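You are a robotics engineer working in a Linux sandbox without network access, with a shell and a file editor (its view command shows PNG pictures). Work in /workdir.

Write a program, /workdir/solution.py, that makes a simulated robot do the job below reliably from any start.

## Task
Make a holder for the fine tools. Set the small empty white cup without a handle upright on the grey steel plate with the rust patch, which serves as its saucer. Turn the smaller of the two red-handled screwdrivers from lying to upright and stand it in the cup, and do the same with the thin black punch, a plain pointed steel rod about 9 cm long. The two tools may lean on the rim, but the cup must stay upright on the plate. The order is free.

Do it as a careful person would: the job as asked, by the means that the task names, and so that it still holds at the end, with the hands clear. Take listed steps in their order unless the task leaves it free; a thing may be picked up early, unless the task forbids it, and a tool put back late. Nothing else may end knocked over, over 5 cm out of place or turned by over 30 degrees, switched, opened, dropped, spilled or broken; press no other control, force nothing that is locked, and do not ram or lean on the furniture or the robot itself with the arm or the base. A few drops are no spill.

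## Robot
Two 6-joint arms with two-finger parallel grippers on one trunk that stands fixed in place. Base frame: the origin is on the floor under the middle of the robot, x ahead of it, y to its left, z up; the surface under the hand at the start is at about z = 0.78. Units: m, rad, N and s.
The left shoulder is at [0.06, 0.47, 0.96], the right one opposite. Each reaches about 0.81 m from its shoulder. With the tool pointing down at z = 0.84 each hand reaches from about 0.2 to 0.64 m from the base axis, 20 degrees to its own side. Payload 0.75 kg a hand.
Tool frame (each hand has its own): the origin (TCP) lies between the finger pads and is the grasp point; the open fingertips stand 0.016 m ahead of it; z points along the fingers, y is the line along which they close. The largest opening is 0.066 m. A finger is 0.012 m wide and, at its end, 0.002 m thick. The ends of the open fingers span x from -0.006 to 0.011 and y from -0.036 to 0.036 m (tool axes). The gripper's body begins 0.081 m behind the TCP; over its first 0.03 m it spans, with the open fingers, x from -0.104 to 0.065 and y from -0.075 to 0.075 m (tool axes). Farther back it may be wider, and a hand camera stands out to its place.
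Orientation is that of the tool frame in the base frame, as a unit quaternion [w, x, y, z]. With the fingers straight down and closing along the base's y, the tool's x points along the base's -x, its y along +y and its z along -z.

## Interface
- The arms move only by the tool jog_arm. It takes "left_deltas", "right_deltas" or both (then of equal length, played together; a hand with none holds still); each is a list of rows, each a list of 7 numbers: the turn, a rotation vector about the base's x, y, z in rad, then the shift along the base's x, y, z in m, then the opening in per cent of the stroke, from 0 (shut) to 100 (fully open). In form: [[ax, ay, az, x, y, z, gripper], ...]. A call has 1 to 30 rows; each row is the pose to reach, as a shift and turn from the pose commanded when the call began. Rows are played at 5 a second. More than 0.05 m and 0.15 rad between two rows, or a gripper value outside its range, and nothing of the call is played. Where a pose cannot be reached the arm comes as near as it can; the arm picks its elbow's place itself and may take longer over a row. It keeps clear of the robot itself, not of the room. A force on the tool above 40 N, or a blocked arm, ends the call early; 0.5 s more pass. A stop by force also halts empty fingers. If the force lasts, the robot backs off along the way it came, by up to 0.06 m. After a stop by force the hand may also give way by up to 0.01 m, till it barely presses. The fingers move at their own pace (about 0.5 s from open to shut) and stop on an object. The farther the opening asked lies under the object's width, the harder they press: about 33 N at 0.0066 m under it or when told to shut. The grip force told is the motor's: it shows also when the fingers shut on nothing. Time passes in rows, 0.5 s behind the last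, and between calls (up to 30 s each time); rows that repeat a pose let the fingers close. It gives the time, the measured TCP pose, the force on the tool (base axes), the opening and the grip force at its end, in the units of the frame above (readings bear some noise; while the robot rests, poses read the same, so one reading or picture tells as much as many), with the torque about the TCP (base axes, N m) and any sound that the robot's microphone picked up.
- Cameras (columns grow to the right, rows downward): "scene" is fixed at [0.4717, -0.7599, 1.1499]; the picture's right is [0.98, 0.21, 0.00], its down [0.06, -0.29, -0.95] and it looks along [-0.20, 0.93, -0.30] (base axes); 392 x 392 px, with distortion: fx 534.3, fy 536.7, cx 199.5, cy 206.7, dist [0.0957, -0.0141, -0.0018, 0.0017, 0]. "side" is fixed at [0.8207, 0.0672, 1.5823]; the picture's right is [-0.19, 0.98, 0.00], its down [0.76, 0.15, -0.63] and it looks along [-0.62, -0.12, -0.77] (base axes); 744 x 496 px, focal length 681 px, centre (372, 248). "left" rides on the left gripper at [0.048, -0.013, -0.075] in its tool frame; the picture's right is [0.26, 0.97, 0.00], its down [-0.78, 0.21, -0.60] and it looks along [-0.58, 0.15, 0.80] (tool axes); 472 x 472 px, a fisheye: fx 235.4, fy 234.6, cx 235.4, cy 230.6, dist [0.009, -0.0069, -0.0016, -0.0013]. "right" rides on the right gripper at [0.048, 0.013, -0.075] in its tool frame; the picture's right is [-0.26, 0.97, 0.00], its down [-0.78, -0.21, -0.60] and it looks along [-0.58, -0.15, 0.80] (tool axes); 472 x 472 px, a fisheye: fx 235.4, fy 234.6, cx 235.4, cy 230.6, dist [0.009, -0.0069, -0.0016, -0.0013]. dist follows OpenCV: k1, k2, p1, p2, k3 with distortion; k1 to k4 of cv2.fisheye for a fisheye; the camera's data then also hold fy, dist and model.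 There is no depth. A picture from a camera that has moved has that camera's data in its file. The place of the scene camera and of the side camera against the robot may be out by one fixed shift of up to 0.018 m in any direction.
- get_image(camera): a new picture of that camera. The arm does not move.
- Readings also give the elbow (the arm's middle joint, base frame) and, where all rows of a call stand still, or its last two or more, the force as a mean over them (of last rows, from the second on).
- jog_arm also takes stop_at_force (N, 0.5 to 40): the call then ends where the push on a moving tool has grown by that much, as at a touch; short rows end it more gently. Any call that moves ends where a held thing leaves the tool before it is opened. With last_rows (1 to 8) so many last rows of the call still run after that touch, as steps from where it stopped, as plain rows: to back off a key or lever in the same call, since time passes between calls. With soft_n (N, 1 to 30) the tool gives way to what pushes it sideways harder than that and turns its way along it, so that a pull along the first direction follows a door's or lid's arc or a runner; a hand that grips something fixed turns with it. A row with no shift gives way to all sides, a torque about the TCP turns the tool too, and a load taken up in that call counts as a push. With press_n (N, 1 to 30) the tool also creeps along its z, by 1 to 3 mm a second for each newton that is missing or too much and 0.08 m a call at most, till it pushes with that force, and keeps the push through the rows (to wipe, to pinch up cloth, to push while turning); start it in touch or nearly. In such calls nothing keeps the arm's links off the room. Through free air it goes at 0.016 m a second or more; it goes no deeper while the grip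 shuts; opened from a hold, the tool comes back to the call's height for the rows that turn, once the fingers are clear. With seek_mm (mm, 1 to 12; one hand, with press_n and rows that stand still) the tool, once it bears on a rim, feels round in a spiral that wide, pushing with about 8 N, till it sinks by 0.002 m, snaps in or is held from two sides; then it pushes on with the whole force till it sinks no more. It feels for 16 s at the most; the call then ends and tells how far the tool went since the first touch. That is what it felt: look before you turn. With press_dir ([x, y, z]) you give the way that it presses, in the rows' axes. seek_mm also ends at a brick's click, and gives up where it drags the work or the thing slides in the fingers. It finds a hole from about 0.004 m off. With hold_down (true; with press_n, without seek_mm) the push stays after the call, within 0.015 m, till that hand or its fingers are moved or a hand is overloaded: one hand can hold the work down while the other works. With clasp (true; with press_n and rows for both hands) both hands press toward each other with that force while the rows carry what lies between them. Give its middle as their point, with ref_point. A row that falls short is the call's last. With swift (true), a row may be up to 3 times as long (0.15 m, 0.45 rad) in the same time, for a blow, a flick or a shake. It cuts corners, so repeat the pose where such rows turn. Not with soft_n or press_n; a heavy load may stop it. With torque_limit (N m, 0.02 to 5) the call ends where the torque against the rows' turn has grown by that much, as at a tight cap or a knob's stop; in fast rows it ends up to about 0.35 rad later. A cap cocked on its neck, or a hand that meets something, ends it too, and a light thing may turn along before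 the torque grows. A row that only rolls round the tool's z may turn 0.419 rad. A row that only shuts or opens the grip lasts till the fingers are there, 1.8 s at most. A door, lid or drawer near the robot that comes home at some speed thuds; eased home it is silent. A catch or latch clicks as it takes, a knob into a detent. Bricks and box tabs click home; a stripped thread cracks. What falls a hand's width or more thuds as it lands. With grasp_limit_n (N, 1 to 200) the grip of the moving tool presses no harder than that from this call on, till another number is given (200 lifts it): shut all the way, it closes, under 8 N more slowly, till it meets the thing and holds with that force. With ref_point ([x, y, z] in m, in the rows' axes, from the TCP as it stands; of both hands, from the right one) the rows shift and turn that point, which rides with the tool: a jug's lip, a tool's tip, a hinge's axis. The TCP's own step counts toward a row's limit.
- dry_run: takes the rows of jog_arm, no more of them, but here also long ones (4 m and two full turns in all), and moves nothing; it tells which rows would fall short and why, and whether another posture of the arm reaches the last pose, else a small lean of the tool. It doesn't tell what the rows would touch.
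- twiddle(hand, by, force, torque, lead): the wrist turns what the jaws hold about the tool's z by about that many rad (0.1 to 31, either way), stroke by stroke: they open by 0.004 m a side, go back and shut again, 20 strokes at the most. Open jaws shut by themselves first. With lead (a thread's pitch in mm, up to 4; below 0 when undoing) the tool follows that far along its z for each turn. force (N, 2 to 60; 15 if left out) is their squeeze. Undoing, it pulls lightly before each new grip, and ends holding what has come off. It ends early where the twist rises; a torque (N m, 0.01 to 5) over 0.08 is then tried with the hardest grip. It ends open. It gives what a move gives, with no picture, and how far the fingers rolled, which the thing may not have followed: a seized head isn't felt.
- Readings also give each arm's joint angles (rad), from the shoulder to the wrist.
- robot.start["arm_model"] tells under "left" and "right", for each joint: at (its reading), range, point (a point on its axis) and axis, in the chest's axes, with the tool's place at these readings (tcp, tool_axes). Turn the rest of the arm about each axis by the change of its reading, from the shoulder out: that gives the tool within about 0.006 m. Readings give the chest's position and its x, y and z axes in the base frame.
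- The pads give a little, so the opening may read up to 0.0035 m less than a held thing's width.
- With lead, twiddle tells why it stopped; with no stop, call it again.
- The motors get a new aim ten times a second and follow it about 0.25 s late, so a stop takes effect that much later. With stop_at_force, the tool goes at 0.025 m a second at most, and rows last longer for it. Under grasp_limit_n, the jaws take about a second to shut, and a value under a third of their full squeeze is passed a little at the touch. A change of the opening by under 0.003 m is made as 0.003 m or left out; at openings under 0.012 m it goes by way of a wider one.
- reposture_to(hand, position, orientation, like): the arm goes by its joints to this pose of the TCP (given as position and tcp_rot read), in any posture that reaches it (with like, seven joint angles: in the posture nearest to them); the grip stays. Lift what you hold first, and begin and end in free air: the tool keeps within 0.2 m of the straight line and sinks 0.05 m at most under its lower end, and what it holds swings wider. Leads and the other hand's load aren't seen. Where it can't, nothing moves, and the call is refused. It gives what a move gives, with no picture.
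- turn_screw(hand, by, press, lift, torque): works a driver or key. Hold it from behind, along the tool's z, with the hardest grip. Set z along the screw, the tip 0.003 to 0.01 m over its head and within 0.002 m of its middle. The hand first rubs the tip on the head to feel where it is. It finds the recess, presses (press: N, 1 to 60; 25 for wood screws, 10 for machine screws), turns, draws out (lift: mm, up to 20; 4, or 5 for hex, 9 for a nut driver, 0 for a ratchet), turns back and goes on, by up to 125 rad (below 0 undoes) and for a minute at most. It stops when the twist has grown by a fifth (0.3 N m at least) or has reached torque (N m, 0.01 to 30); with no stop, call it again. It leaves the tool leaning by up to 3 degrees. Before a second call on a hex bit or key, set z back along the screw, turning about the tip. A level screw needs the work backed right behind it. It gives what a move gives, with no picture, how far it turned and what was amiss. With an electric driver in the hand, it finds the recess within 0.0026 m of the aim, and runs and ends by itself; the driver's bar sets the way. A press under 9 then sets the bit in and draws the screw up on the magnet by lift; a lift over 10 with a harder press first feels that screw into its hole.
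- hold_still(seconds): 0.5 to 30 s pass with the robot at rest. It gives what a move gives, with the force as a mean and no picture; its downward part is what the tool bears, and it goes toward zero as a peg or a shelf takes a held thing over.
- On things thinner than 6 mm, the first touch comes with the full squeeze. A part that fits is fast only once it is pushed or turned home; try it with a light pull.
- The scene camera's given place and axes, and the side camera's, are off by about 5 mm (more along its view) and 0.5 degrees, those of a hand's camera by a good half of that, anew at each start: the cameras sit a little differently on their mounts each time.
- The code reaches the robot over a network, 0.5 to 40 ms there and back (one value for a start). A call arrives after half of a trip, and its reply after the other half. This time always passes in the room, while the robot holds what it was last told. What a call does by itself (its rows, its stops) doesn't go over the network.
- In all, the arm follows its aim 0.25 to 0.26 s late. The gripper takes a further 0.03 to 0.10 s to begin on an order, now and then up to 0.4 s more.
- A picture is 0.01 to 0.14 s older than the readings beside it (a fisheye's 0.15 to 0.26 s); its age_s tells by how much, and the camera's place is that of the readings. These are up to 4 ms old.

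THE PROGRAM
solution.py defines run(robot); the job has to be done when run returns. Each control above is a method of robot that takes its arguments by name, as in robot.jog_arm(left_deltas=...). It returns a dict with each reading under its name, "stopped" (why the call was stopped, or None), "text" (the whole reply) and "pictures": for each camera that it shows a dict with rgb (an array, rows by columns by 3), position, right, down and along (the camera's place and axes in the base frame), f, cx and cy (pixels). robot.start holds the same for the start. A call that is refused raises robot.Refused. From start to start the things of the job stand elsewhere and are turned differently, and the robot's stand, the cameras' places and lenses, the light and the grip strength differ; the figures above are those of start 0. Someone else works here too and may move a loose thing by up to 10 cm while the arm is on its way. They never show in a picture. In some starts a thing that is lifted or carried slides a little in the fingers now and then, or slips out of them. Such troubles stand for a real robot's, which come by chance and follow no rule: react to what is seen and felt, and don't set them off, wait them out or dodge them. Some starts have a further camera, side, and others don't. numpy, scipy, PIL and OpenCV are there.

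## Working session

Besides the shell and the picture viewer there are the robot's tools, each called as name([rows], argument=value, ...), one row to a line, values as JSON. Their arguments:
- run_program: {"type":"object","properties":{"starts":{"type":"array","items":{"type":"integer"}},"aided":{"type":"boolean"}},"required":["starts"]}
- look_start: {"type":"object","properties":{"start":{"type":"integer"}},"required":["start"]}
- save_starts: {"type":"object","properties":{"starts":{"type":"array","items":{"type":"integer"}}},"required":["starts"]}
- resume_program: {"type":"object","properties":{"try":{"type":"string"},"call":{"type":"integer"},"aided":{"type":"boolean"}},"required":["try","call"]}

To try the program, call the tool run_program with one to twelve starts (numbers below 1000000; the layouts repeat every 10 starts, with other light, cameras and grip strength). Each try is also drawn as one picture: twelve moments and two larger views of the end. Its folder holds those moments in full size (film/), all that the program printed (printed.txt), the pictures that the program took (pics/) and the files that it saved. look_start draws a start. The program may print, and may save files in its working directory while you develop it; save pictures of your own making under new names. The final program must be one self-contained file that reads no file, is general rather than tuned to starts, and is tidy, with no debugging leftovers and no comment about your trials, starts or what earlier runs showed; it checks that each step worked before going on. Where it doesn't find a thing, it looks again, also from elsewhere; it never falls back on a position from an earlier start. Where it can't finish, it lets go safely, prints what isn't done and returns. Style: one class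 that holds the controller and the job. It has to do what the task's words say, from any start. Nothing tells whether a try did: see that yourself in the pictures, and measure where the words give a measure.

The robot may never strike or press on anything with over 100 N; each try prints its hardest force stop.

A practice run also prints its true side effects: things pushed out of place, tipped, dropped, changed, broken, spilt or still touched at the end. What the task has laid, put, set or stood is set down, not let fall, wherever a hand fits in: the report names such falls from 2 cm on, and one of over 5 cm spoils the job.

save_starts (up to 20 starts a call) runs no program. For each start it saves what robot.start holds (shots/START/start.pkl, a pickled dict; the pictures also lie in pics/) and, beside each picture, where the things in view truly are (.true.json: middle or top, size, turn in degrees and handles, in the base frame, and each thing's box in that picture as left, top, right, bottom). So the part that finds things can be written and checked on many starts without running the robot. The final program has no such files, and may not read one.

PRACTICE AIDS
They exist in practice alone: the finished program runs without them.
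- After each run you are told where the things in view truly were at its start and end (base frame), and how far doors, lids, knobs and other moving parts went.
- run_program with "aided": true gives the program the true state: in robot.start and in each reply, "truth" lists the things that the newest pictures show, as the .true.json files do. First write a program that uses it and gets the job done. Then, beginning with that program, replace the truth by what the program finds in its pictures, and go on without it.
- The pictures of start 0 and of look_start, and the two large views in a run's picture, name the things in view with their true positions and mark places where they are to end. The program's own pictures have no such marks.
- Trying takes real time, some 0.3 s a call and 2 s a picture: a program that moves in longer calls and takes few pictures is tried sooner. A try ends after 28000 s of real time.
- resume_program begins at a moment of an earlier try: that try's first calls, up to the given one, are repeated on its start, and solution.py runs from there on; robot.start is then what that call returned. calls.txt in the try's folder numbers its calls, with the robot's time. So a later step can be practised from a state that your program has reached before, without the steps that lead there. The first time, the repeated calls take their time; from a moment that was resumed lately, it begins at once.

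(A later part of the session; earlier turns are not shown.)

run_program(starts=[7120,7231,7342,7453,7564,7675,7786,7897,7908,7019])

```text
start 7120: the program ran to its end; ended at 239 s after 110 calls; force stops 0; side effects: none; picture: runs/025_start7120/film.png
truly, at the start (base frame, m): soap cup middle [0.462, -0.246, 0.815], turned 119.0 degrees; steel plate middle [0.465, -0.08, 0.784], turned -90.0 degrees; small screwdriver middle [0.389, 0.256, 0.786], turned -128.0 degrees; centre punch middle [0.355, -0.034, 0.783], turned 145.0 degrees; large screwdriver middle [0.394, 0.192, 0.792], turned -112.0 degrees; tailstock handwheel middle [0.376, 0.312, 0.883], turned to -0.0 degrees (shut 0.0, open 360.0); t-handle key middle [0.445, 0.134, 0.784], turned -35.0 degrees; black lever middle [0.455, 0.202, 0.787], turned -162.0 degrees; feed handwheel middle [0.312, 0.33, 0.815], turned to 0.0 degrees (shut 0.0, open 360.0); wooden mallet middle [0.49, 0.096, 0.811], turned -90.0 degrees; tailstock quill middle [0.376, 0.382, 0.885], slid to 0.0 (shut -0.008, open 0.014); motor shaft middle [0.515, 0.214, 0.8], turned to -0.0 degrees (shut 0.0, open 360.0); live centre middle [0.376, 0.406, 0.885], turned to 0.0 degrees (shut 0.0, open 360.0); sheet offcut middle [0.546, 0.055, 0.781], turned -90.0 degrees; spare motor middle [0.542, 0.251, 0.828], turned -118.0 degrees; swarf tangle middle [0.33, 0.398, 0.829], turned -90.0 degrees
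truly, at the end (base frame, m): soap cup middle [0.465, -0.077, 0.823], turned 133.0 degrees; steel plate middle [0.465, -0.08, 0.784], turned -90.0 degrees; small screwdriver middle [0.456, -0.08, 0.834], turned 164.0 degrees; centre punch middle [0.466, -0.065, 0.834], turned 58.0 degrees; live centre middle [0.376, 0.406, 0.885], turned to 0.0 degrees (shut 0.0, open 360.0); tailstock quill middle [0.376, 0.382, 0.885], slid to 0.0 (shut -0.008, open 0.014); half-turned bar middle [0.376, 0.476, 0.885], turned 86.0 degrees; tailstock handwheel middle [0.376, 0.312, 0.883], turned to -0.0 degrees (shut 0.0, open 360.0); cross slide middle [0.322, 0.443, 0.849], slid to -0.0 (shut -0.022, open 0.009); first chuck jaw middle [0.384, 0.53, 0.898], slid to 0.0 (shut 0.0, open 0.004); second chuck jaw middle [0.361, 0.53, 0.885], slid to 0.0 (shut 0.0, open 0.004); swarf ball middle [0.356, 0.4, 0.837], turned -90.0 degrees; lathe chuck middle [0.376, 0.545, 0.885], turned to 0.0 degrees (shut 0.0, open 360.0); cross slide handwheel middle [0.234, 0.453, 0.827], turned to -0.0 degrees (shut 0.0, open 360.0); lathe carriage middle [0.316, 0.453, 0.825], slid to 0.0 (shut -0.066, open 0.018); chuck ring middle [0.376, 0.555, 0.885], turned to 2.0 degrees (shut 0.0, open 170.0)
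truly, parts that move: tailstock handwheel turns from 0 (shut) to 360 (open) degrees: -0 at the start, -0 to -0 on the way, -0 at the end; feed handwheel turns from 0 (shut) to 360 (open) degrees: 0 at the start, 0 to 0 on the way, 0 at the end; tailstock quill slides from -8 (shut) to 14 (open) mm: 0 at the start, 0 to 0 on the way, 0 at the end; motor shaft turns from 0 (shut) to 360 (open) degrees: -0 at the start, -0 to -0 on the way, -0 at the end; live centre turns from 0 (shut) to 360 (open) degrees: 0 at the start, 0 to 0 on the way, 0 at the end; cross slide slides from -22 (shut) to 9 (open) mm: -0 at the start, -0 to -0 on the way, -0 at the end; first chuck jaw slides from 0 (shut) to 4 (open) mm: 0 at the start, 0 to 0 on the way, 0 at the end; lathe carriage slides from -66 (shut) to 18 (open) mm: 0 at the start, 0 to 0 on the way, 0 at the end
Done: the cup is on the plate and both tools stand in it.

start 7231: the program ran to its end; ended at 349 s after 150 calls; force stops 0; side effects: none; picture: runs/025_start7231/film.png
truly, at the start (base frame, m): soap cup middle [0.42, -0.247, 0.815], turned 174.0 degrees; steel plate middle [0.435, -0.133, 0.784], turned 168.0 degrees; small screwdriver middle [0.389, 0.256, 0.786], turned -128.0 degrees; centre punch middle [0.283, -0.109, 0.783], turned 140.0 degrees; large screwdriver middle [0.394, 0.192, 0.792], turned -112.0 degrees; t-handle key middle [0.445, 0.134, 0.784], turned -35.0 degrees; wooden mallet middle [0.49, 0.096, 0.811], turned -90.0 degrees; black lever middle [0.455, 0.202, 0.787], turned -162.0 degrees; tailstock handwheel middle [0.376, 0.312, 0.883], turned to -0.0 degrees (shut 0.0, open 360.0); sheet offcut middle [0.546, 0.055, 0.781], turned -90.0 degrees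; spacer tube middle [0.576, 0.052, 0.787], turned -117.0 degrees; motor shaft middle [0.515, 0.214, 0.8], turned to -0.0 degrees (shut 0.0, open 360.0); spare motor middle [0.542, 0.251, 0.828], turned -118.0 degrees; ball-peen hammer middle [0.616, 0.062, 0.791], turned -124.0 degrees; feed handwheel middle [0.312, 0.33, 0.815], turned to 0.0 degrees (shut 0.0, open 360.0); aluminium bar middle [0.595, -0.111, 0.791], turned 87.0 degrees
truly, at the end (base frame, m): soap cup middle [0.435, -0.133, 0.823], turned -176.0 degrees; steel plate middle [0.435, -0.133, 0.784], turned 168.0 degrees; small screwdriver middle [0.431, -0.135, 0.831], turned 121.0 degrees; centre punch middle [0.433, -0.121, 0.834], turned 114.0 degrees; half-turned bar middle [0.376, 0.476, 0.885], turned 86.0 degrees; tailstock handwheel middle [0.376, 0.312, 0.883], turned to -0.0 degrees (shut 0.0, open 360.0); cross slide middle [0.322, 0.443, 0.849], slid to -0.0 (shut -0.022, open 0.009); first chuck jaw middle [0.384, 0.53, 0.898], slid to 0.0 (shut 0.0, open 0.004); second chuck jaw middle [0.361, 0.53, 0.885], slid to 0.0 (shut 0.0, open 0.004); swarf tangle middle [0.33, 0.398, 0.829], turned -90.0 degrees; lathe chuck middle [0.376, 0.545, 0.885], turned to 0.0 degrees (shut 0.0, open 360.0); cross slide handwheel middle [0.234, 0.453, 0.827], turned to -0.0 degrees (shut 0.0, open 360.0); lathe carriage middle [0.316, 0.453, 0.825], slid to 0.0 (shut -0.066, open 0.018); chuck ring middle [0.376, 0.555, 0.885], turned to 2.0 degrees (shut 0.0, open 170.0); third chuck jaw middle [0.384, 0.53, 0.872], slid to 0.0 (shut 0.0, open 0.004); feed handwheel middle [0.312, 0.33, 0.815], turned to 0.0 degrees (shut 0.0, open 360.0)
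truly, parts that move: tailstock handwheel turns from 0 (shut) to 360 (open) degrees: -0 at the start, -0 to -0 on the way, -0 at the end; motor shaft turns from 0 (shut) to 360 (open) degrees: -0 at the start, -0 to -0 on the way, -0 at the end; feed handwheel turns from 0 (shut) to 360 (open) degrees: 0 at the start, 0 to 0 on the way, 0 at the end; cross slide slides from -22 (shut) to 9 (open) mm: -0 at the start, -0 to -0 on the way, -0 at the end; first chuck jaw slides from 0 (shut) to 4 (open) mm: 0 at the start, 0 to 0 on the way, 0 at the end; lathe carriage slides from -66 (shut) to 18 (open) mm: 0 at the start, 0 to 0 on the way, 0 at the end; second chuck jaw slides from 0 (shut) to 4 (open) mm: 0 at the start, 0 to 0 on the way, 0 at the end; live centre turns from 0 (shut) to 360 (open) degrees: 0 at the start, 0 to 0 on the way, 0 at the end
stand_tool: the left arm stopped in row 18 (left hand): the held thing left the tool; the commanded pose is now the measured one
Done: the cup is on the plate and both tools stand in it.

start 7342: the program ran to its end; ended at 253 s after 109 calls; force stops 0; side effects: none; picture: runs/025_start7342/film.png
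truly, at the start (base frame, m): soap cup middle [0.385, -0.104, 0.815], turned 24.0 degrees; steel plate middle [0.512, -0.092, 0.784], turned -81.0 degrees; small screwdriver middle [0.439, 0.256, 0.786], turned -128.0 degrees; centre punch middle [0.332, 0.008, 0.783], turned -108.0 degrees; tailstock handwheel middle [0.426, 0.312, 0.883], turned to -0.0 degrees (shut 0.0, open 360.0); large screwdriver middle [0.444, 0.193, 0.792], turned -112.0 degrees; feed handwheel middle [0.362, 0.33, 0.815], turned to 0.0 degrees (shut 0.0, open 360.0); tailstock quill middle [0.426, 0.382, 0.885], slid to 0.0 (shut -0.008, open 0.014); t-handle key middle [0.495, 0.135, 0.784], turned -35.0 degrees; socket screw middle [0.489, 0.214, 0.783], turned 71.0 degrees; black lever middle [0.505, 0.202, 0.787], turned -162.0 degrees; wooden mallet middle [0.54, 0.096, 0.811], turned -90.0 degrees; live centre middle [0.426, 0.406, 0.885], turned to 0.0 degrees (shut 0.0, open 360.0); swarf tangle middle [0.38, 0.398, 0.829], turned -90.0 degrees; swarf ball middle [0.406, 0.4, 0.837], turned -90.0 degrees; motor shaft middle [0.565, 0.214, 0.8], turned to -0.0 degrees (shut 0.0, open 360.0)
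truly, at the end (base frame, m): soap cup middle [0.513, -0.09, 0.823], turned 16.0 degrees; steel plate middle [0.512, -0.092, 0.784], turned -81.0 degrees; small screwdriver middle [0.512, -0.093, 0.831], turned -17.0 degrees; centre punch middle [0.517, -0.081, 0.833], turned 68.0 degrees; live centre middle [0.426, 0.406, 0.885], turned to 0.0 degrees (shut 0.0, open 360.0); tailstock quill middle [0.426, 0.382, 0.885], slid to 0.0 (shut -0.008, open 0.014); cross slide middle [0.372, 0.443, 0.849], slid to -0.0 (shut -0.022, open 0.009); cross slide handwheel middle [0.284, 0.453, 0.827], turned to -0.0 degrees (shut 0.0, open 360.0); half-turned bar middle [0.426, 0.477, 0.885], turned 86.0 degrees; tailstock handwheel middle [0.426, 0.312, 0.883], turned to -0.0 degrees (shut 0.0, open 360.0); second chuck jaw middle [0.41, 0.53, 0.885], slid to 0.0 (shut 0.0, open 0.004); first chuck jaw middle [0.434, 0.53, 0.898], slid to 0.0 (shut 0.0, open 0.004); swarf ball middle [0.406, 0.4, 0.837], turned -90.0 degrees; lathe carriage middle [0.366, 0.453, 0.825], slid to 0.0 (shut -0.066, open 0.018); lathe chuck middle [0.426, 0.545, 0.885], turned to 0.0 degrees (shut 0.0, open 360.0); feed handwheel middle [0.362, 0.33, 0.815], turned to 0.0 degrees (shut 0.0, open 360.0)
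truly, parts that move: tailstock handwheel turns from 0 (shut) to 360 (open) degrees: -0 at the start, -0 to -0 on the way, -0 at the end; feed handwheel turns from 0 (shut) to 360 (open) degrees: 0 at the start, 0 to 0 on the way, 0 at the end; tailstock quill slides from -8 (shut) to 14 (open) mm: 0 at the start, 0 to 0 on the way, 0 at the end; live centre turns from 0 (shut) to 360 (open) degrees: 0 at the start, 0 to 0 on the way, 0 at the end; motor shaft turns from 0 (shut) to 360 (open) degrees: -0 at the start, -0 to -0 on the way, -0 at the end; cross slide slides from -22 (shut) to 9 (open) mm: -0 at the start, -0 to -0 on the way, -0 at the end; lathe carriage slides from -66 (shut) to 18 (open) mm: 0 at the start, 0 to 0 on the way, 0 at the end; first chuck jaw slides from 0 (shut) to 4 (open) mm: 0 at the start, 0 to 0 on the way, 0 at the end
Done: the cup is on the plate and both tools stand in it.

start 7453: the program ran to its end; ended at 239 s after 110 calls; force stops 0; side effects: none; picture: runs/025_start7453/film.png
truly, at the start (base frame, m): soap cup middle [0.35, -0.239, 0.815], turned 129.0 degrees; steel plate middle [0.458, -0.101, 0.784], turned 94.0 degrees; small screwdriver middle [0.389, 0.256, 0.786], turned -128.0 degrees; centre punch middle [0.271, 0.111, 0.783], turned 84.0 degrees; tailstock handwheel middle [0.376, 0.312, 0.883], turned to -0.0 degrees (shut 0.0, open 360.0); large screwdriver middle [0.394, 0.193, 0.792], turned -112.0 degrees; t-handle key middle [0.445, 0.135, 0.784], turned -35.0 degrees; black lever middle [0.455, 0.202, 0.787], turned -162.0 degrees; wooden mallet middle [0.49, 0.096, 0.811], turned -90.0 degrees; tailstock quill middle [0.376, 0.382, 0.885], slid to 0.0 (shut -0.008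, open 0.014); feed handwheel middle [0.312, 0.33, 0.815], turned to 0.0 degrees (shut 0.0, open 360.0); motor shaft middle [0.515, 0.214, 0.8], turned to -0.0 degrees (shut 0.0, open 360.0); spare motor middle [0.542, 0.251, 0.828], turned -118.0 degrees; live centre middle [0.376, 0.406, 0.885], turned to 0.0 degrees (shut 0.0, open 360.0); sheet offcut middle [0.546, 0.055, 0.781], turned -90.0 degrees; swarf tangle middle [0.33, 0.398, 0.829], turned -90.0 degrees
truly, at the end (base frame, m): soap cup middle [0.46, -0.101, 0.823], turned 133.0 degrees; steel plate middle [0.458, -0.101, 0.784], turned 94.0 degrees; small screwdriver middle [0.466, -0.108, 0.834], turned -91.0 degrees; centre punch middle [0.457, -0.112, 0.834], turned -90.0 degrees; live centre middle [0.376, 0.406, 0.885], turned to 0.0 degrees (shut 0.0, open 360.0); tailstock quill middle [0.376, 0.382, 0.885], slid to 0.0 (shut -0.008, open 0.014); half-turned bar middle [0.376, 0.477, 0.885], turned 86.0 degrees; tailstock handwheel middle [0.376, 0.312, 0.883], turned to -0.0 degrees (shut 0.0, open 360.0); cross slide middle [0.322, 0.443, 0.849], slid to -0.0 (shut -0.022, open 0.009); first chuck jaw middle [0.384, 0.53, 0.898], slid to 0.0 (shut 0.0, open 0.004); second chuck jaw middle [0.36, 0.53, 0.885], slid to 0.0 (shut 0.0, open 0.004); cross slide handwheel middle [0.234, 0.453, 0.827], turned to -0.0 degrees (shut 0.0, open 360.0); lathe chuck middle [0.376, 0.545, 0.885], turned to 0.0 degrees (shut 0.0, open 360.0); lathe carriage middle [0.316, 0.453, 0.825], slid to 0.0 (shut -0.066, open 0.018); third chuck jaw middle [0.384, 0.53, 0.872], slid to 0.0 (shut 0.0, open 0.004); feed handwheel middle [0.312, 0.33, 0.815], turned to 0.0 degrees (shut 0.0, open 360.0)
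truly, parts that move: tailstock handwheel turns from 0 (shut) to 360 (open) degrees: -0 at the start, -0 to -0 on the way, -0 at the end; tailstock quill slides from -8 (shut) to 14 (open) mm: 0 at the start, 0 to 0 on the way, 0 at the end; feed handwheel turns from 0 (shut) to 360 (open) degrees: 0 at the start, 0 to 0 on the way, 0 at the end; motor shaft turns from 0 (shut) to 360 (open) degrees: -0 at the start, -0 to -0 on the way, -0 at the end; live centre turns from 0 (shut) to 360 (open) degrees: 0 at the start, 0 to 0 on the way, 0 at the end; cross slide slides from -22 (shut) to 9 (open) mm: -0 at the start, -0 to -0 on the way, -0 at the end; first chuck jaw slides from 0 (shut) to 4 (open) mm: 0 at the start, 0 to 0 on the way, 0 at the end; lathe carriage slides from -66 (shut) to 18 (open) mm: 0 at the start, 0 to 0 on the way, 0 at the end
Done: the cup is on the plate and both tools stand in it.

start 7564: the program ran to its end; ended at 319 s after 141 calls; force stops 0; side effects: none; picture: runs/025_start7564/film.png
truly, at the start (base frame, m): soap cup middle [0.468, -0.328, 0.815], turned -177.0 degrees; steel plate middle [0.505, -0.169, 0.784], turned -101.0 degrees; small screwdriver middle [0.439, 0.206, 0.786], turned -128.0 degrees; centre punch middle [0.346, -0.046, 0.783], turned -18.0 degrees; large screwdriver middle [0.444, 0.143, 0.792], turned -112.0 degrees; tailstock handwheel middle [0.426, 0.262, 0.883], turned to -0.0 degrees (shut 0.0, open 360.0); feed handwheel middle [0.362, 0.28, 0.815], turned to 0.0 degrees (shut 0.0, open 360.0); emery stick middle [0.591, -0.405, 0.785], turned 85.0 degrees; t-handle key middle [0.495, 0.085, 0.784], turned -35.0 degrees; black lever middle [0.505, 0.152, 0.787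], turned -162.0 degrees; drill lever middle [0.736, -0.445, 1.043], turned to -0.0 degrees (shut 0.0, open 72.0); drill switch middle [0.739, -0.4, 0.972], turned to 0.0 degrees (shut 0.0, open 24.0); wooden mallet middle [0.54, 0.046, 0.811], turned -90.0 degrees; brass bar middle [0.645, -0.204, 0.791], turned 86.0 degrees; bar tray middle [0.645, -0.203, 0.785], turned -90.0 degrees; motor shaft middle [0.565, 0.164, 0.8], turned to -0.0 degrees (shut 0.0, open 360.0)
truly, at the end (base frame, m): soap cup middle [0.503, -0.158, 0.823], turned -162.0 degrees; steel plate middle [0.505, -0.169, 0.784], turned -101.0 degrees; small screwdriver middle [0.502, -0.159, 0.831], turned 130.0 degrees; centre punch middle [0.507, -0.146, 0.834], turned 74.0 degrees; half-turned bar middle [0.426, 0.427, 0.885], turned 86.0 degrees; second chuck jaw middle [0.41, 0.48, 0.885], slid to 0.0 (shut 0.0, open 0.004); cross slide middle [0.372, 0.393, 0.849], slid to -0.0 (shut -0.022, open 0.009); cross slide handwheel middle [0.284, 0.403, 0.827], turned to -0.0 degrees (shut 0.0, open 360.0); first chuck jaw middle [0.434, 0.48, 0.898], slid to 0.0 (shut 0.0, open 0.004); lathe chuck middle [0.426, 0.495, 0.885], turned to 0.0 degrees (shut 0.0, open 360.0); chuck ring middle [0.426, 0.505, 0.885], turned to 2.0 degrees (shut 0.0, open 170.0); lathe carriage middle [0.366, 0.403, 0.825], slid to 0.0 (shut -0.066, open 0.018); third chuck jaw middle [0.434, 0.48, 0.872], slid to 0.0 (shut 0.0, open 0.004); tailstock handwheel middle [0.426, 0.262, 0.883], turned to -0.0 degrees (shut 0.0, open 360.0); paper strip middle [0.34, 0.414, 0.788], its own corners [[0.333, 0.528, 0.788], [0.333, 0.301, 0.788], [0.346, 0.301, 0.788], [0.346, 0.528, 0.788]], 100% lying open; feed handwheel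 middle [0.362, 0.28, 0.815], turned to 0.0 degrees (shut 0.0, open 360.0)
truly, parts that move: tailstock handwheel turns from 0 (shut) to 360 (open) degrees: -0 at the start, -0 to -0 on the way, -0 at the end; feed handwheel turns from 0 (shut) to 360 (open) degrees: 0 at the start, 0 to 0 on the way, 0 at the end; drill lever turns from 0 (shut) to 72 (open) degrees: -0 at the start, -0 to -0 on the way, -0 at the end; drill switch turns from 0 (shut) to 24 (open) degrees: 0 at the start, 0 to 0 on the way, 0 at the end; motor shaft turns from 0 (shut) to 360 (open) degrees: -0 at the start, -0 to -0 on the way, -0 at the end; cross slide slides from -22 (shut) to 9 (open) mm: -0 at the start, -0 to -0 on the way, -0 at the end; cross slide handwheel turns from 0 (shut) to 360 (open) degrees: -0 at the start, -0 to -0 on the way, -0 at the end; first chuck jaw slides from 0 (shut) to 4 (open) mm: 0 at the start, 0 to 0 on the way, 0 at the end
stand_tool: the right arm stopped in row 22 (right hand): the held thing left the tool; the commanded pose is now the measured one
Done: the cup is on the plate and both tools stand in it.

start 7675: the program ran to its end; ended at 260 s after 114 calls; force stops 0; side effects: none; picture: runs/025_start7675/film.png
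truly, at the start (base frame, m): soap cup middle [0.445, -0.146, 0.815], turned 27.0 degrees; steel plate middle [0.465, -0.03, 0.784], turned -90.0 degrees; small screwdriver middle [0.389, 0.306, 0.786], turned -128.0 degrees; centre punch middle [0.316, 0.115, 0.783], turned 108.0 degrees; tailstock handwheel middle [0.376, 0.362, 0.883], turned to -0.0 degrees (shut 0.0, open 360.0); large screwdriver middle [0.394, 0.243, 0.792], turned -112.0 degrees; t-handle key middle [0.445, 0.185, 0.784], turned -35.0 degrees; wooden mallet middle [0.49, 0.146, 0.811], turned -90.0 degrees; black lever middle [0.455, 0.252, 0.787], turned -162.0 degrees; tailstock quill middle [0.376, 0.432, 0.885], slid to 0.0 (shut -0.008, open 0.014); feed handwheel middle [0.312, 0.38, 0.815], turned to 0.0 degrees (shut 0.0, open 360.0); motor shaft middle [0.515, 0.264, 0.8], turned to -0.0 degrees (shut 0.0, open 360.0); spare motor middle [0.542, 0.301, 0.828], turned -118.0 degrees; live centre middle [0.376, 0.456, 0.885], turned to 0.0 degrees (shut 0.0, open 360.0); sheet offcut middle [0.546, 0.105, 0.781], turned -90.0 degrees; brass bar middle [0.595, -0.104, 0.791], turned 86.0 degrees
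truly, at the end (base frame, m): soap cup middle [0.466, -0.028, 0.823], turned 25.0 degrees; steel plate middle [0.465, -0.03, 0.784], turned -90.0 degrees; small screwdriver middle [0.458, -0.03, 0.831], turned -81.0 degrees; centre punch middle [0.47, -0.037, 0.833], turned -83.0 degrees; tailstock quill middle [0.376, 0.432, 0.885], slid to 0.0 (shut -0.008, open 0.014); tailstock handwheel middle [0.376, 0.362, 0.883], turned to -0.0 degrees (shut 0.0, open 360.0); live centre middle [0.376, 0.456, 0.885], turned to 0.0 degrees (shut 0.0, open 360.0); half-turned bar middle [0.376, 0.527, 0.885], turned 86.0 degrees; cross slide middle [0.322, 0.493, 0.849], slid to -0.0 (shut -0.022, open 0.009); swarf ball middle [0.356, 0.45, 0.837], turned -90.0 degrees; feed handwheel middle [0.312, 0.38, 0.815], turned to 0.0 degrees (shut 0.0, open 360.0); paper strip middle [0.29, 0.514, 0.788], its own corners [[0.283, 0.628, 0.788], [0.283, 0.401, 0.788], [0.296, 0.401, 0.788], [0.296, 0.628, 0.788]], 100% lying open; large screwdriver middle [0.394, 0.243, 0.792], turned -112.0 degrees; motor lead middle [0.533, 0.396, 0.822]; barrel plug middle [0.485, 0.457, 0.785], turned -46.0 degrees; black lever middle [0.455, 0.252, 0.787], turned -162.0 degrees
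truly, parts that move: tailstock handwheel turns from 0 (shut) to 360 (open) degrees: -0 at the start, -0 to -0 on the way, -0 at the end; tailstock quill slides from -8 (shut) to 14 (open) mm: 0 at the start, 0 to 0 on the way, 0 at the end; feed handwheel turns from 0 (shut) to 360 (open) degrees: 0 at the start, 0 to 0 on the way, 0 at the end; motor shaft turns from 0 (shut) to 360 (open) degrees: -0 at the start, -0 to -0 on the way, -0 at the end; live centre turns from 0 (shut) to 360 (open) degrees: 0 at the start, 0 to 0 on the way, 0 at the end; cross slide slides from -22 (shut) to 9 (open) mm: -0 at the start, -0 to -0 on the way, -0 at the end; lathe carriage slides from -66 (shut) to 18 (open) mm: 0 at the start, 0 to 0 on the way, 0 at the end; lathe chuck turns from 0 (shut) to 360 (open) degrees: 0 at the start, 0 to 0 on the way, 0 at the end
Done: the cup is on the plate and both tools stand in it.

start 7786: the program ran to its end; ended at 246 s after 108 calls; force stops 0; side effects: none; picture: runs/025_start7786/film.png
truly, at the start (base frame, m): soap cup middle [0.338, -0.336, 0.815], turned 101.0 degrees; steel plate middle [0.355, -0.186, 0.784], turned -130.0 degrees; small screwdriver middle [0.389, 0.206, 0.786], turned -128.0 degrees; centre punch middle [0.293, 0.114, 0.783], turned 115.0 degrees; large screwdriver middle [0.394, 0.142, 0.792], turned -112.0 degrees; tailstock handwheel middle [0.376, 0.262, 0.883], turned to -0.0 degrees (shut 0.0, open 360.0); t-handle key middle [0.445, 0.084, 0.784], turned -35.0 degrees; black lever middle [0.455, 0.152, 0.787], turned -162.0 degrees; wooden mallet middle [0.49, 0.046, 0.811], turned -90.0 degrees; feed handwheel middle [0.312, 0.28, 0.815], turned to 0.0 degrees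 (shut 0.0, open 360.0); sheet offcut middle [0.546, 0.005, 0.781], turned -90.0 degrees; motor shaft middle [0.515, 0.164, 0.8], turned to -0.0 degrees (shut 0.0, open 360.0); tailstock quill middle [0.376, 0.332, 0.885], slid to 0.0 (shut -0.008, open 0.014); emery stick middle [0.541, -0.405, 0.785], turned 85.0 degrees; brass bar middle [0.595, -0.204, 0.791], turned 86.0 degrees; spacer tube middle [0.576, 0.002, 0.787], turned -117.0 degrees
truly, at the end (base frame, m): soap cup middle [0.355, -0.187, 0.823], turned 119.0 degrees; steel plate middle [0.355, -0.186, 0.784], turned -130.0 degrees; small screwdriver middle [0.36, -0.185, 0.831], turned -72.0 degrees; centre punch middle [0.357, -0.196, 0.833], turned -98.0 degrees; half-turned bar middle [0.376, 0.426, 0.885], turned 86.0 degrees; live centre middle [0.376, 0.356, 0.885], turned to 0.0 degrees (shut 0.0, open 360.0); second chuck jaw middle [0.361, 0.48, 0.885], slid to 0.0 (shut 0.0, open 0.004); tailstock quill middle [0.376, 0.332, 0.885], slid to 0.0 (shut -0.008, open 0.014); lathe chuck middle [0.376, 0.495, 0.885], turned to 0.0 degrees (shut 0.0, open 360.0); cross slide middle [0.322, 0.393, 0.849], slid to -0.0 (shut -0.022, open 0.009); cross slide handwheel middle [0.234, 0.403, 0.827], turned to -0.0 degrees (shut 0.0, open 360.0); tailstock handwheel middle [0.376, 0.262, 0.883], turned to -0.0 degrees (shut 0.0, open 360.0); swarf ball middle [0.356, 0.35, 0.837], turned -90.0 degrees; paper strip middle [0.29, 0.414, 0.788], its own corners [[0.283, 0.528, 0.788], [0.283, 0.301, 0.788], [0.296, 0.301, 0.788], [0.296, 0.528, 0.788]], 100% lying open; feed handwheel middle [0.312, 0.28, 0.815], turned to 0.0 degrees (shut 0.0, open 360.0); barrel plug middle [0.485, 0.357, 0.785],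 turned -46.0 degrees
truly, parts that move: tailstock handwheel turns from 0 (shut) to 360 (open) degrees: -0 at the start, -0 to -0 on the way, -0 at the end; feed handwheel turns from 0 (shut) to 360 (open) degrees: 0 at the start, 0 to 0 on the way, 0 at the end; motor shaft turns from 0 (shut) to 360 (open) degrees: -0 at the start, -0 to -0 on the way, -0 at the end; tailstock quill slides from -8 (shut) to 14 (open) mm: 0 at the start, 0 to 0 on the way, 0 at the end; live centre turns from 0 (shut) to 360 (open) degrees: 0 at the start, 0 to 0 on the way, 0 at the end; cross slide slides from -22 (shut) to 9 (open) mm: -0 at the start, -0 to -0 on the way, -0 at the end; first chuck jaw slides from 0 (shut) to 4 (open) mm: 0 at the start, 0 to 0 on the way, 0 at the end; second chuck jaw slides from 0 (shut) to 4 (open) mm: 0 at the start, 0 to 0 on the way, 0 at the end
Done: the cup is on the plate and both tools stand in it.

start 7897: the program ran to its end; ended at 235 s after 110 calls; force stops 0; side effects: none; picture: runs/025_start7897/film.png
truly, at the start (base frame, m): soap cup middle [0.314, -0.157, 0.815], turned 50.0 degrees; steel plate middle [0.448, -0.084, 0.784], turned 96.0 degrees; small screwdriver middle [0.389, 0.256, 0.786], turned -128.0 degrees; centre punch middle [0.311, 0.068, 0.783], turned -179.0 degrees; tailstock handwheel middle [0.376, 0.312, 0.883], turned to -0.0 degrees (shut 0.0, open 360.0); large screwdriver middle [0.394, 0.193, 0.792], turned -112.0 degrees; tailstock quill middle [0.376, 0.382, 0.885], slid to 0.0 (shut -0.008, open 0.014); socket screw middle [0.439, 0.214, 0.783], turned 71.0 degrees; black lever middle [0.455, 0.202, 0.787], turned -162.0 degrees; feed handwheel middle [0.312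, 0.33, 0.815], turned to 0.0 degrees (shut 0.0, open 360.0); t-handle key middle [0.445, 0.135, 0.784], turned -35.0 degrees; wooden mallet middle [0.49, 0.096, 0.811], turned -90.0 degrees; live centre middle [0.376, 0.406, 0.885], turned to 0.0 degrees (shut 0.0, open 360.0); motor shaft middle [0.515, 0.214, 0.8], turned to -0.0 degrees (shut 0.0, open 360.0); spare motor middle [0.542, 0.251, 0.828], turned -118.0 degrees; swarf tangle middle [0.33, 0.398, 0.829], turned -90.0 degrees
truly, at the end (base frame, m): soap cup middle [0.449, -0.083, 0.823], turned 44.0 degrees; steel plate middle [0.448, -0.084, 0.784], turned 96.0 degrees; small screwdriver middle [0.454, -0.082, 0.831], turned -72.0 degrees; centre punch middle [0.449, -0.094, 0.833], turned -81.0 degrees; live centre middle [0.376, 0.406, 0.885], turned to 0.0 degrees (shut 0.0, open 360.0); tailstock quill middle [0.376, 0.382, 0.885], slid to 0.0 (shut -0.008, open 0.014); half-turned bar middle [0.376, 0.477, 0.885], turned 86.0 degrees; tailstock handwheel middle [0.376, 0.312, 0.883], turned to -0.0 degrees (shut 0.0, open 360.0); cross slide middle [0.322, 0.443, 0.849], slid to -0.0 (shut -0.022, open 0.009); first chuck jaw middle [0.384, 0.53, 0.898], slid to 0.0 (shut 0.0, open 0.004); second chuck jaw middle [0.36, 0.53, 0.885], slid to 0.0 (shut 0.0, open 0.004); lathe chuck middle [0.376, 0.545, 0.885], turned to 0.0 degrees (shut 0.0, open 360.0); cross slide handwheel middle [0.234, 0.453, 0.827], turned to -0.0 degrees (shut 0.0, open 360.0); lathe carriage middle [0.316, 0.453, 0.825], slid to 0.0 (shut -0.066, open 0.018); third chuck jaw middle [0.384, 0.53, 0.872], slid to 0.0 (shut 0.0, open 0.004); feed handwheel middle [0.312, 0.33, 0.815], turned to 0.0 degrees (shut 0.0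, open 360.0)
truly, parts that move: tailstock handwheel turns from 0 (shut) to 360 (open) degrees: -0 at the start, -0 to -0 on the way, -0 at the end; tailstock quill slides from -8 (shut) to 14 (open) mm: 0 at the start, 0 to 0 on the way, 0 at the end; feed handwheel turns from 0 (shut) to 360 (open) degrees: 0 at the start, 0 to 0 on the way, 0 at the end; live centre turns from 0 (shut) to 360 (open) degrees: 0 at the start, 0 to 0 on the way, 0 at the end; motor shaft turns from 0 (shut) to 360 (open) degrees: -0 at the start, -0 to -0 on the way, -0 at the end; cross slide slides from -22 (shut) to 9 (open) mm: -0 at the start, -0 to -0 on the way, -0 at the end; first chuck jaw slides from 0 (shut) to 4 (open) mm: 0 at the start, 0 to 0 on the way, 0 at the end; lathe carriage slides from -66 (shut) to 18 (open) mm: 0 at the start, 0 to 0 on the way, 0 at the end
Done: the cup is on the plate and both tools stand in it.

start 7908: the program ran to its end; ended at 238 s after 109 calls; force stops 0; side effects: none; picture: runs/025_start7908/film.png
truly, at the start (base frame, m): soap cup middle [0.34, -0.296, 0.815], turned 161.0 degrees; steel plate middle [0.397, -0.176, 0.784], turned 82.0 degrees; small screwdriver middle [0.389, 0.206, 0.786], turned -128.0 degrees; centre punch middle [0.317, -0.003, 0.783], turned -17.0 degrees; large screwdriver middle [0.394, 0.142, 0.792], turned -112.0 degrees; tailstock handwheel middle [0.376, 0.262, 0.883], turned to -0.0 degrees (shut 0.0, open 360.0); t-handle key middle [0.445, 0.084, 0.784], turned -35.0 degrees; wooden mallet middle [0.49, 0.046, 0.811], turned -90.0 degrees; black lever middle [0.455, 0.152, 0.787], turned -162.0 degrees; motor shaft middle [0.515, 0.164, 0.8], turned to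 -0.0 degrees (shut 0.0, open 360.0); feed handwheel middle [0.312, 0.28, 0.815], turned to 0.0 degrees (shut 0.0, open 360.0); spare motor middle [0.542, 0.201, 0.828], turned -118.0 degrees; sheet offcut middle [0.546, 0.005, 0.781], turned -90.0 degrees; spacer tube middle [0.576, 0.002, 0.787], turned -117.0 degrees; swarf tangle middle [0.33, 0.348, 0.829], turned -90.0 degrees; ball-peen hammer middle [0.616, 0.012, 0.791], turned -124.0 degrees
truly, at the end (base frame, m): soap cup middle [0.398, -0.176, 0.823], turned 170.0 degrees; steel plate middle [0.397, -0.176, 0.784], turned 82.0 degrees; small screwdriver middle [0.398, -0.176, 0.83], turned 37.0 degrees; centre punch middle [0.396, -0.165, 0.833], turned 85.0 degrees; half-turned bar middle [0.376, 0.426, 0.885], turned 86.0 degrees; first chuck jaw middle [0.384, 0.48, 0.898], slid to 0.0 (shut 0.0, open 0.004); second chuck jaw middle [0.361, 0.48, 0.885], slid to 0.0 (shut 0.0, open 0.004); cross slide middle [0.322, 0.393, 0.849], slid to -0.0 (shut -0.022, open 0.009); lathe chuck middle [0.376, 0.495, 0.885], turned to 0.0 degrees (shut 0.0, open 360.0); chuck ring middle [0.376, 0.505, 0.885], turned to 2.0 degrees (shut 0.0, open 170.0); third chuck jaw middle [0.384, 0.48, 0.872], slid to 0.0 (shut 0.0, open 0.004); tailstock handwheel middle [0.376, 0.262, 0.883], turned to -0.0 degrees (shut 0.0, open 360.0); lathe carriage middle [0.316, 0.403, 0.825], slid to 0.0 (shut -0.066, open 0.018); feed handwheel middle [0.312, 0.28, 0.815], turned to 0.0 degrees (shut 0.0, open 360.0); cord switch middle [0.261, 0.569, 0.795], turned -139.0 degrees; barrel plug middle [0.485, 0.357, 0.785], turned -46.0 degrees
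truly, parts that move: tailstock handwheel turns from 0 (shut) to 360 (open) degrees: -0 at the start, -0 to -0 on the way, -0 at the end; motor shaft turns from 0 (shut) to 360 (open) degrees: -0 at the start, -0 to -0 on the way, -0 at the end; feed handwheel turns from 0 (shut) to 360 (open) degrees: 0 at the start, 0 to 0 on the way, 0 at the end; cross slide slides from -22 (shut) to 9 (open) mm: -0 at the start, -0 to -0 on the way, -0 at the end; first chuck jaw slides from 0 (shut) to 4 (open) mm: 0 at the start, 0 to 0 on the way, 0 at the end; second chuck jaw slides from 0 (shut) to 4 (open) mm: 0 at the start, 0 to 0 on the way, 0 at the end; third chuck jaw slides from 0 (shut) to 4 (open) mm: 0 at the start, 0 to 0 on the way, 0 at the end; lathe chuck turns from 0 (shut) to 360 (open) degrees: 0 at the start, 0 to 0 on the way, 0 at the end
Done: the cup is on the plate and both tools stand in it.

start 7019: the program ran to its end; ended at 266 s after 116 calls; force stops 0; side effects: none; picture: runs/025_start7019/film.png
truly, at the start (base frame, m): soap cup middle [0.446, -0.241, 0.815], turned -148.0 degrees; steel plate middle [0.457, -0.097, 0.784], turned 0.0 degrees; small screwdriver middle [0.389, 0.256, 0.786], turned -128.0 degrees; centre punch middle [0.3, -0.027, 0.783], turned -93.0 degrees; large screwdriver middle [0.394, 0.193, 0.792], turned -112.0 degrees; tailstock handwheel middle [0.376, 0.312, 0.883], turned to -0.0 degrees (shut 0.0, open 360.0); t-handle key middle [0.445, 0.135, 0.784], turned -35.0 degrees; wooden mallet middle [0.49, 0.096, 0.811], turned -90.0 degrees; black lever middle [0.455, 0.202, 0.787], turned -162.0 degrees; drill lever middle [0.686, -0.395, 1.043], turned to -0.0 degrees (shut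 0.0, open 72.0); drill switch middle [0.689, -0.35, 0.972], turned to 0.0 degrees (shut 0.0, open 24.0); emery stick middle [0.541, -0.355, 0.785], turned 85.0 degrees; motor shaft middle [0.515, 0.214, 0.8], turned to -0.0 degrees (shut 0.0, open 360.0); sheet offcut middle [0.546, 0.055, 0.781], turned -90.0 degrees; feed handwheel middle [0.312, 0.33, 0.815], turned to 0.0 degrees (shut 0.0, open 360.0); spare motor middle [0.542, 0.251, 0.828], turned -118.0 degrees
truly, at the end (base frame, m): soap cup middle [0.459, -0.097, 0.823], turned -126.0 degrees; steel plate middle [0.457, -0.097, 0.784], turned 0.0 degrees; small screwdriver middle [0.456, -0.099, 0.831], turned 125.0 degrees; centre punch middle [0.46, -0.085, 0.834], turned 61.0 degrees; live centre middle [0.376, 0.406, 0.885], turned to 0.0 degrees (shut 0.0, open 360.0); half-turned bar middle [0.376, 0.477, 0.885], turned 86.0 degrees; tailstock handwheel middle [0.376, 0.312, 0.883], turned to -0.0 degrees (shut 0.0, open 360.0); cross slide middle [0.322, 0.443, 0.849], slid to -0.0 (shut -0.022, open 0.009); first chuck jaw middle [0.384, 0.53, 0.898], slid to 0.0 (shut 0.0, open 0.004); lathe chuck middle [0.376, 0.545, 0.885], turned to 0.0 degrees (shut 0.0, open 360.0); swarf tangle middle [0.33, 0.398, 0.829], turned -90.0 degrees; cross slide handwheel middle [0.234, 0.453, 0.827], turned to -0.0 degrees (shut 0.0, open 360.0); lathe carriage middle [0.316, 0.453, 0.825], slid to 0.0 (shut -0.066, open 0.018); feed handwheel middle [0.312, 0.33, 0.815], turned to 0.0 degrees (shut 0.0, open 360.0); paper strip middle [0.29, 0.464, 0.788], its own corners [[0.283, 0.578, 0.788], [0.283, 0.351, 0.788], [0.296, 0.351, 0.788], [0.296, 0.578, 0.788]], 100% lying open; cord switch middle [0.26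, 0.619, 0.795], turned -139.0 degrees
truly, parts that move: tailstock handwheel turns from 0 (shut) to 360 (open) degrees: -0 at the start, -0 to -0 on the way, -0 at the end; drill lever turns from 0 (shut) to 72 (open) degrees: -0 at the start, -0 to -0 on the way, -0 at the end; drill switch turns from 0 (shut) to 24 (open) degrees: 0 at the start, 0 to 0 on the way, 0 at the end; motor shaft turns from 0 (shut) to 360 (open) degrees: -0 at the start, -0 to -0 on the way, -0 at the end; feed handwheel turns from 0 (shut) to 360 (open) degrees: 0 at the start, 0 to 0 on the way, 0 at the end; live centre turns from 0 (shut) to 360 (open) degrees: 0 at the start, 0 to 0 on the way, 0 at the end; cross slide slides from -22 (shut) to 9 (open) mm: -0 at the start, -0 to -0 on the way, -0 at the end; first chuck jaw slides from 0 (shut) to 4 (open) mm: 0 at the start, 0 to 0 on the way, 0 at the end
Done: the cup is on the plate and both tools stand in it.
```

```bash
cd /workdir; cmp solution.py final_025.py && cmp solution.py runs/025_start7019/solution.py && echo same; python3 - <<'EOF'
import glob,cv2,numpy as np
ims=[]
for d in sorted(glob.glob('runs/025_start*')):
    im=cv2.imread(sorted(glob.glob(d+'/film/*.png'))[-1]); im=cv2.resize(im,(380,int(380*im.shape[0]/im.shape[1])))
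    pad=np.zeros((380,380,3),np.uint8); pad[:im.shape[0]]=im[:380]
    cv2.putText(pad,d[-4:],(4,18),0,0.6,(0,255,255),2); ims.append(pad)
cv2.imwrite('my/end025.png',np.vstack([np.hstack(ims[:5]),np.hstack(ims[5:])]))
EOF
```

```text
same
```

View /workdir/my/end025.png

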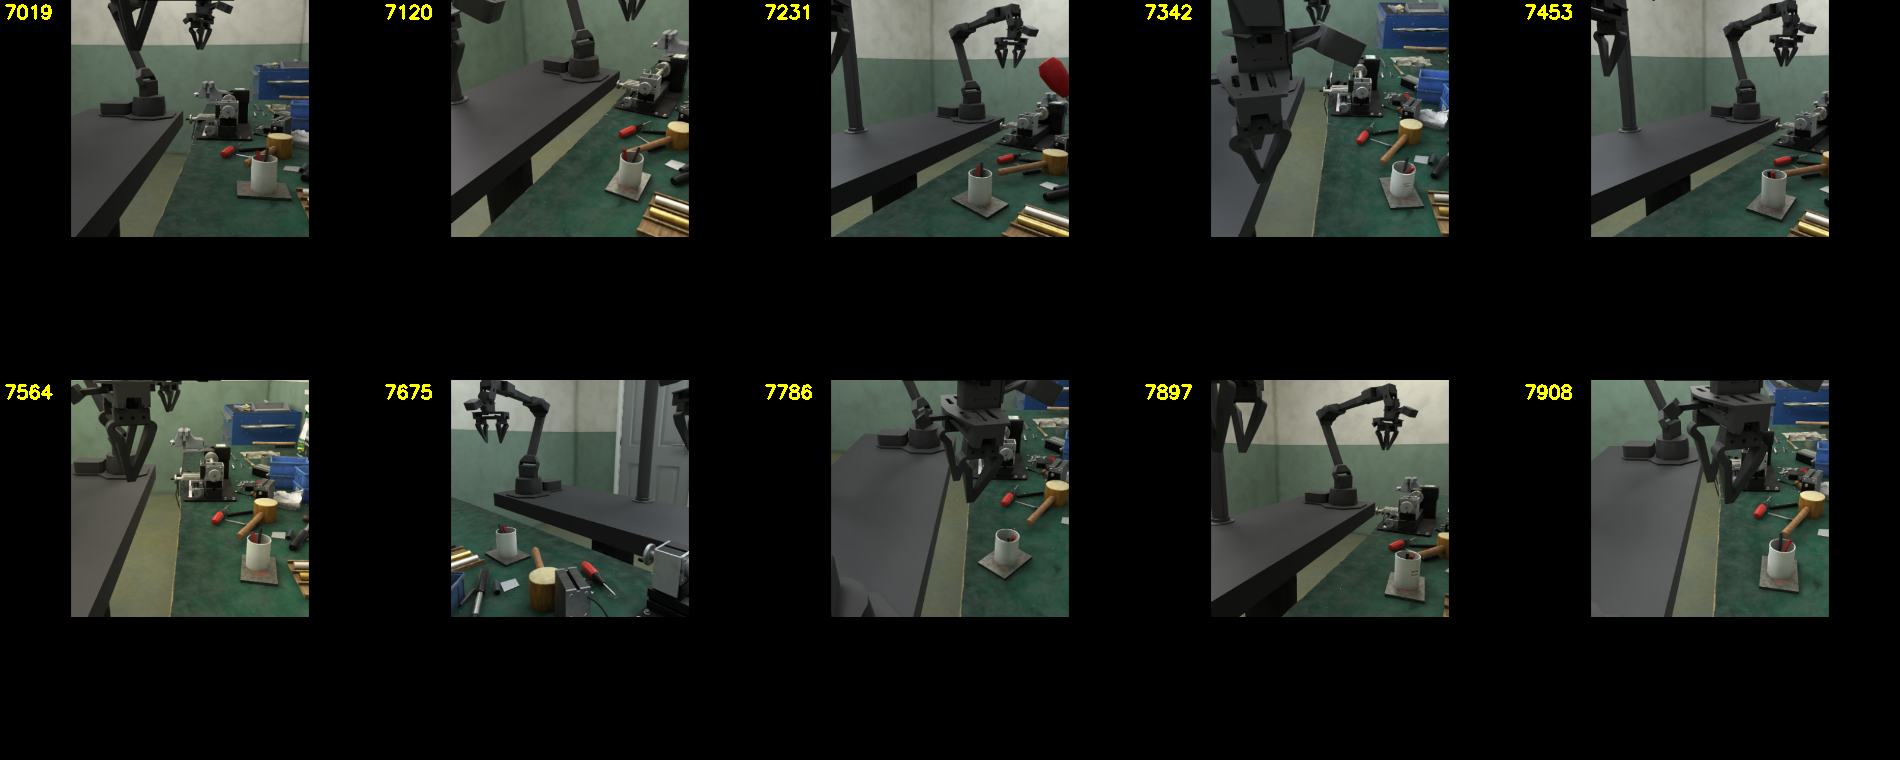

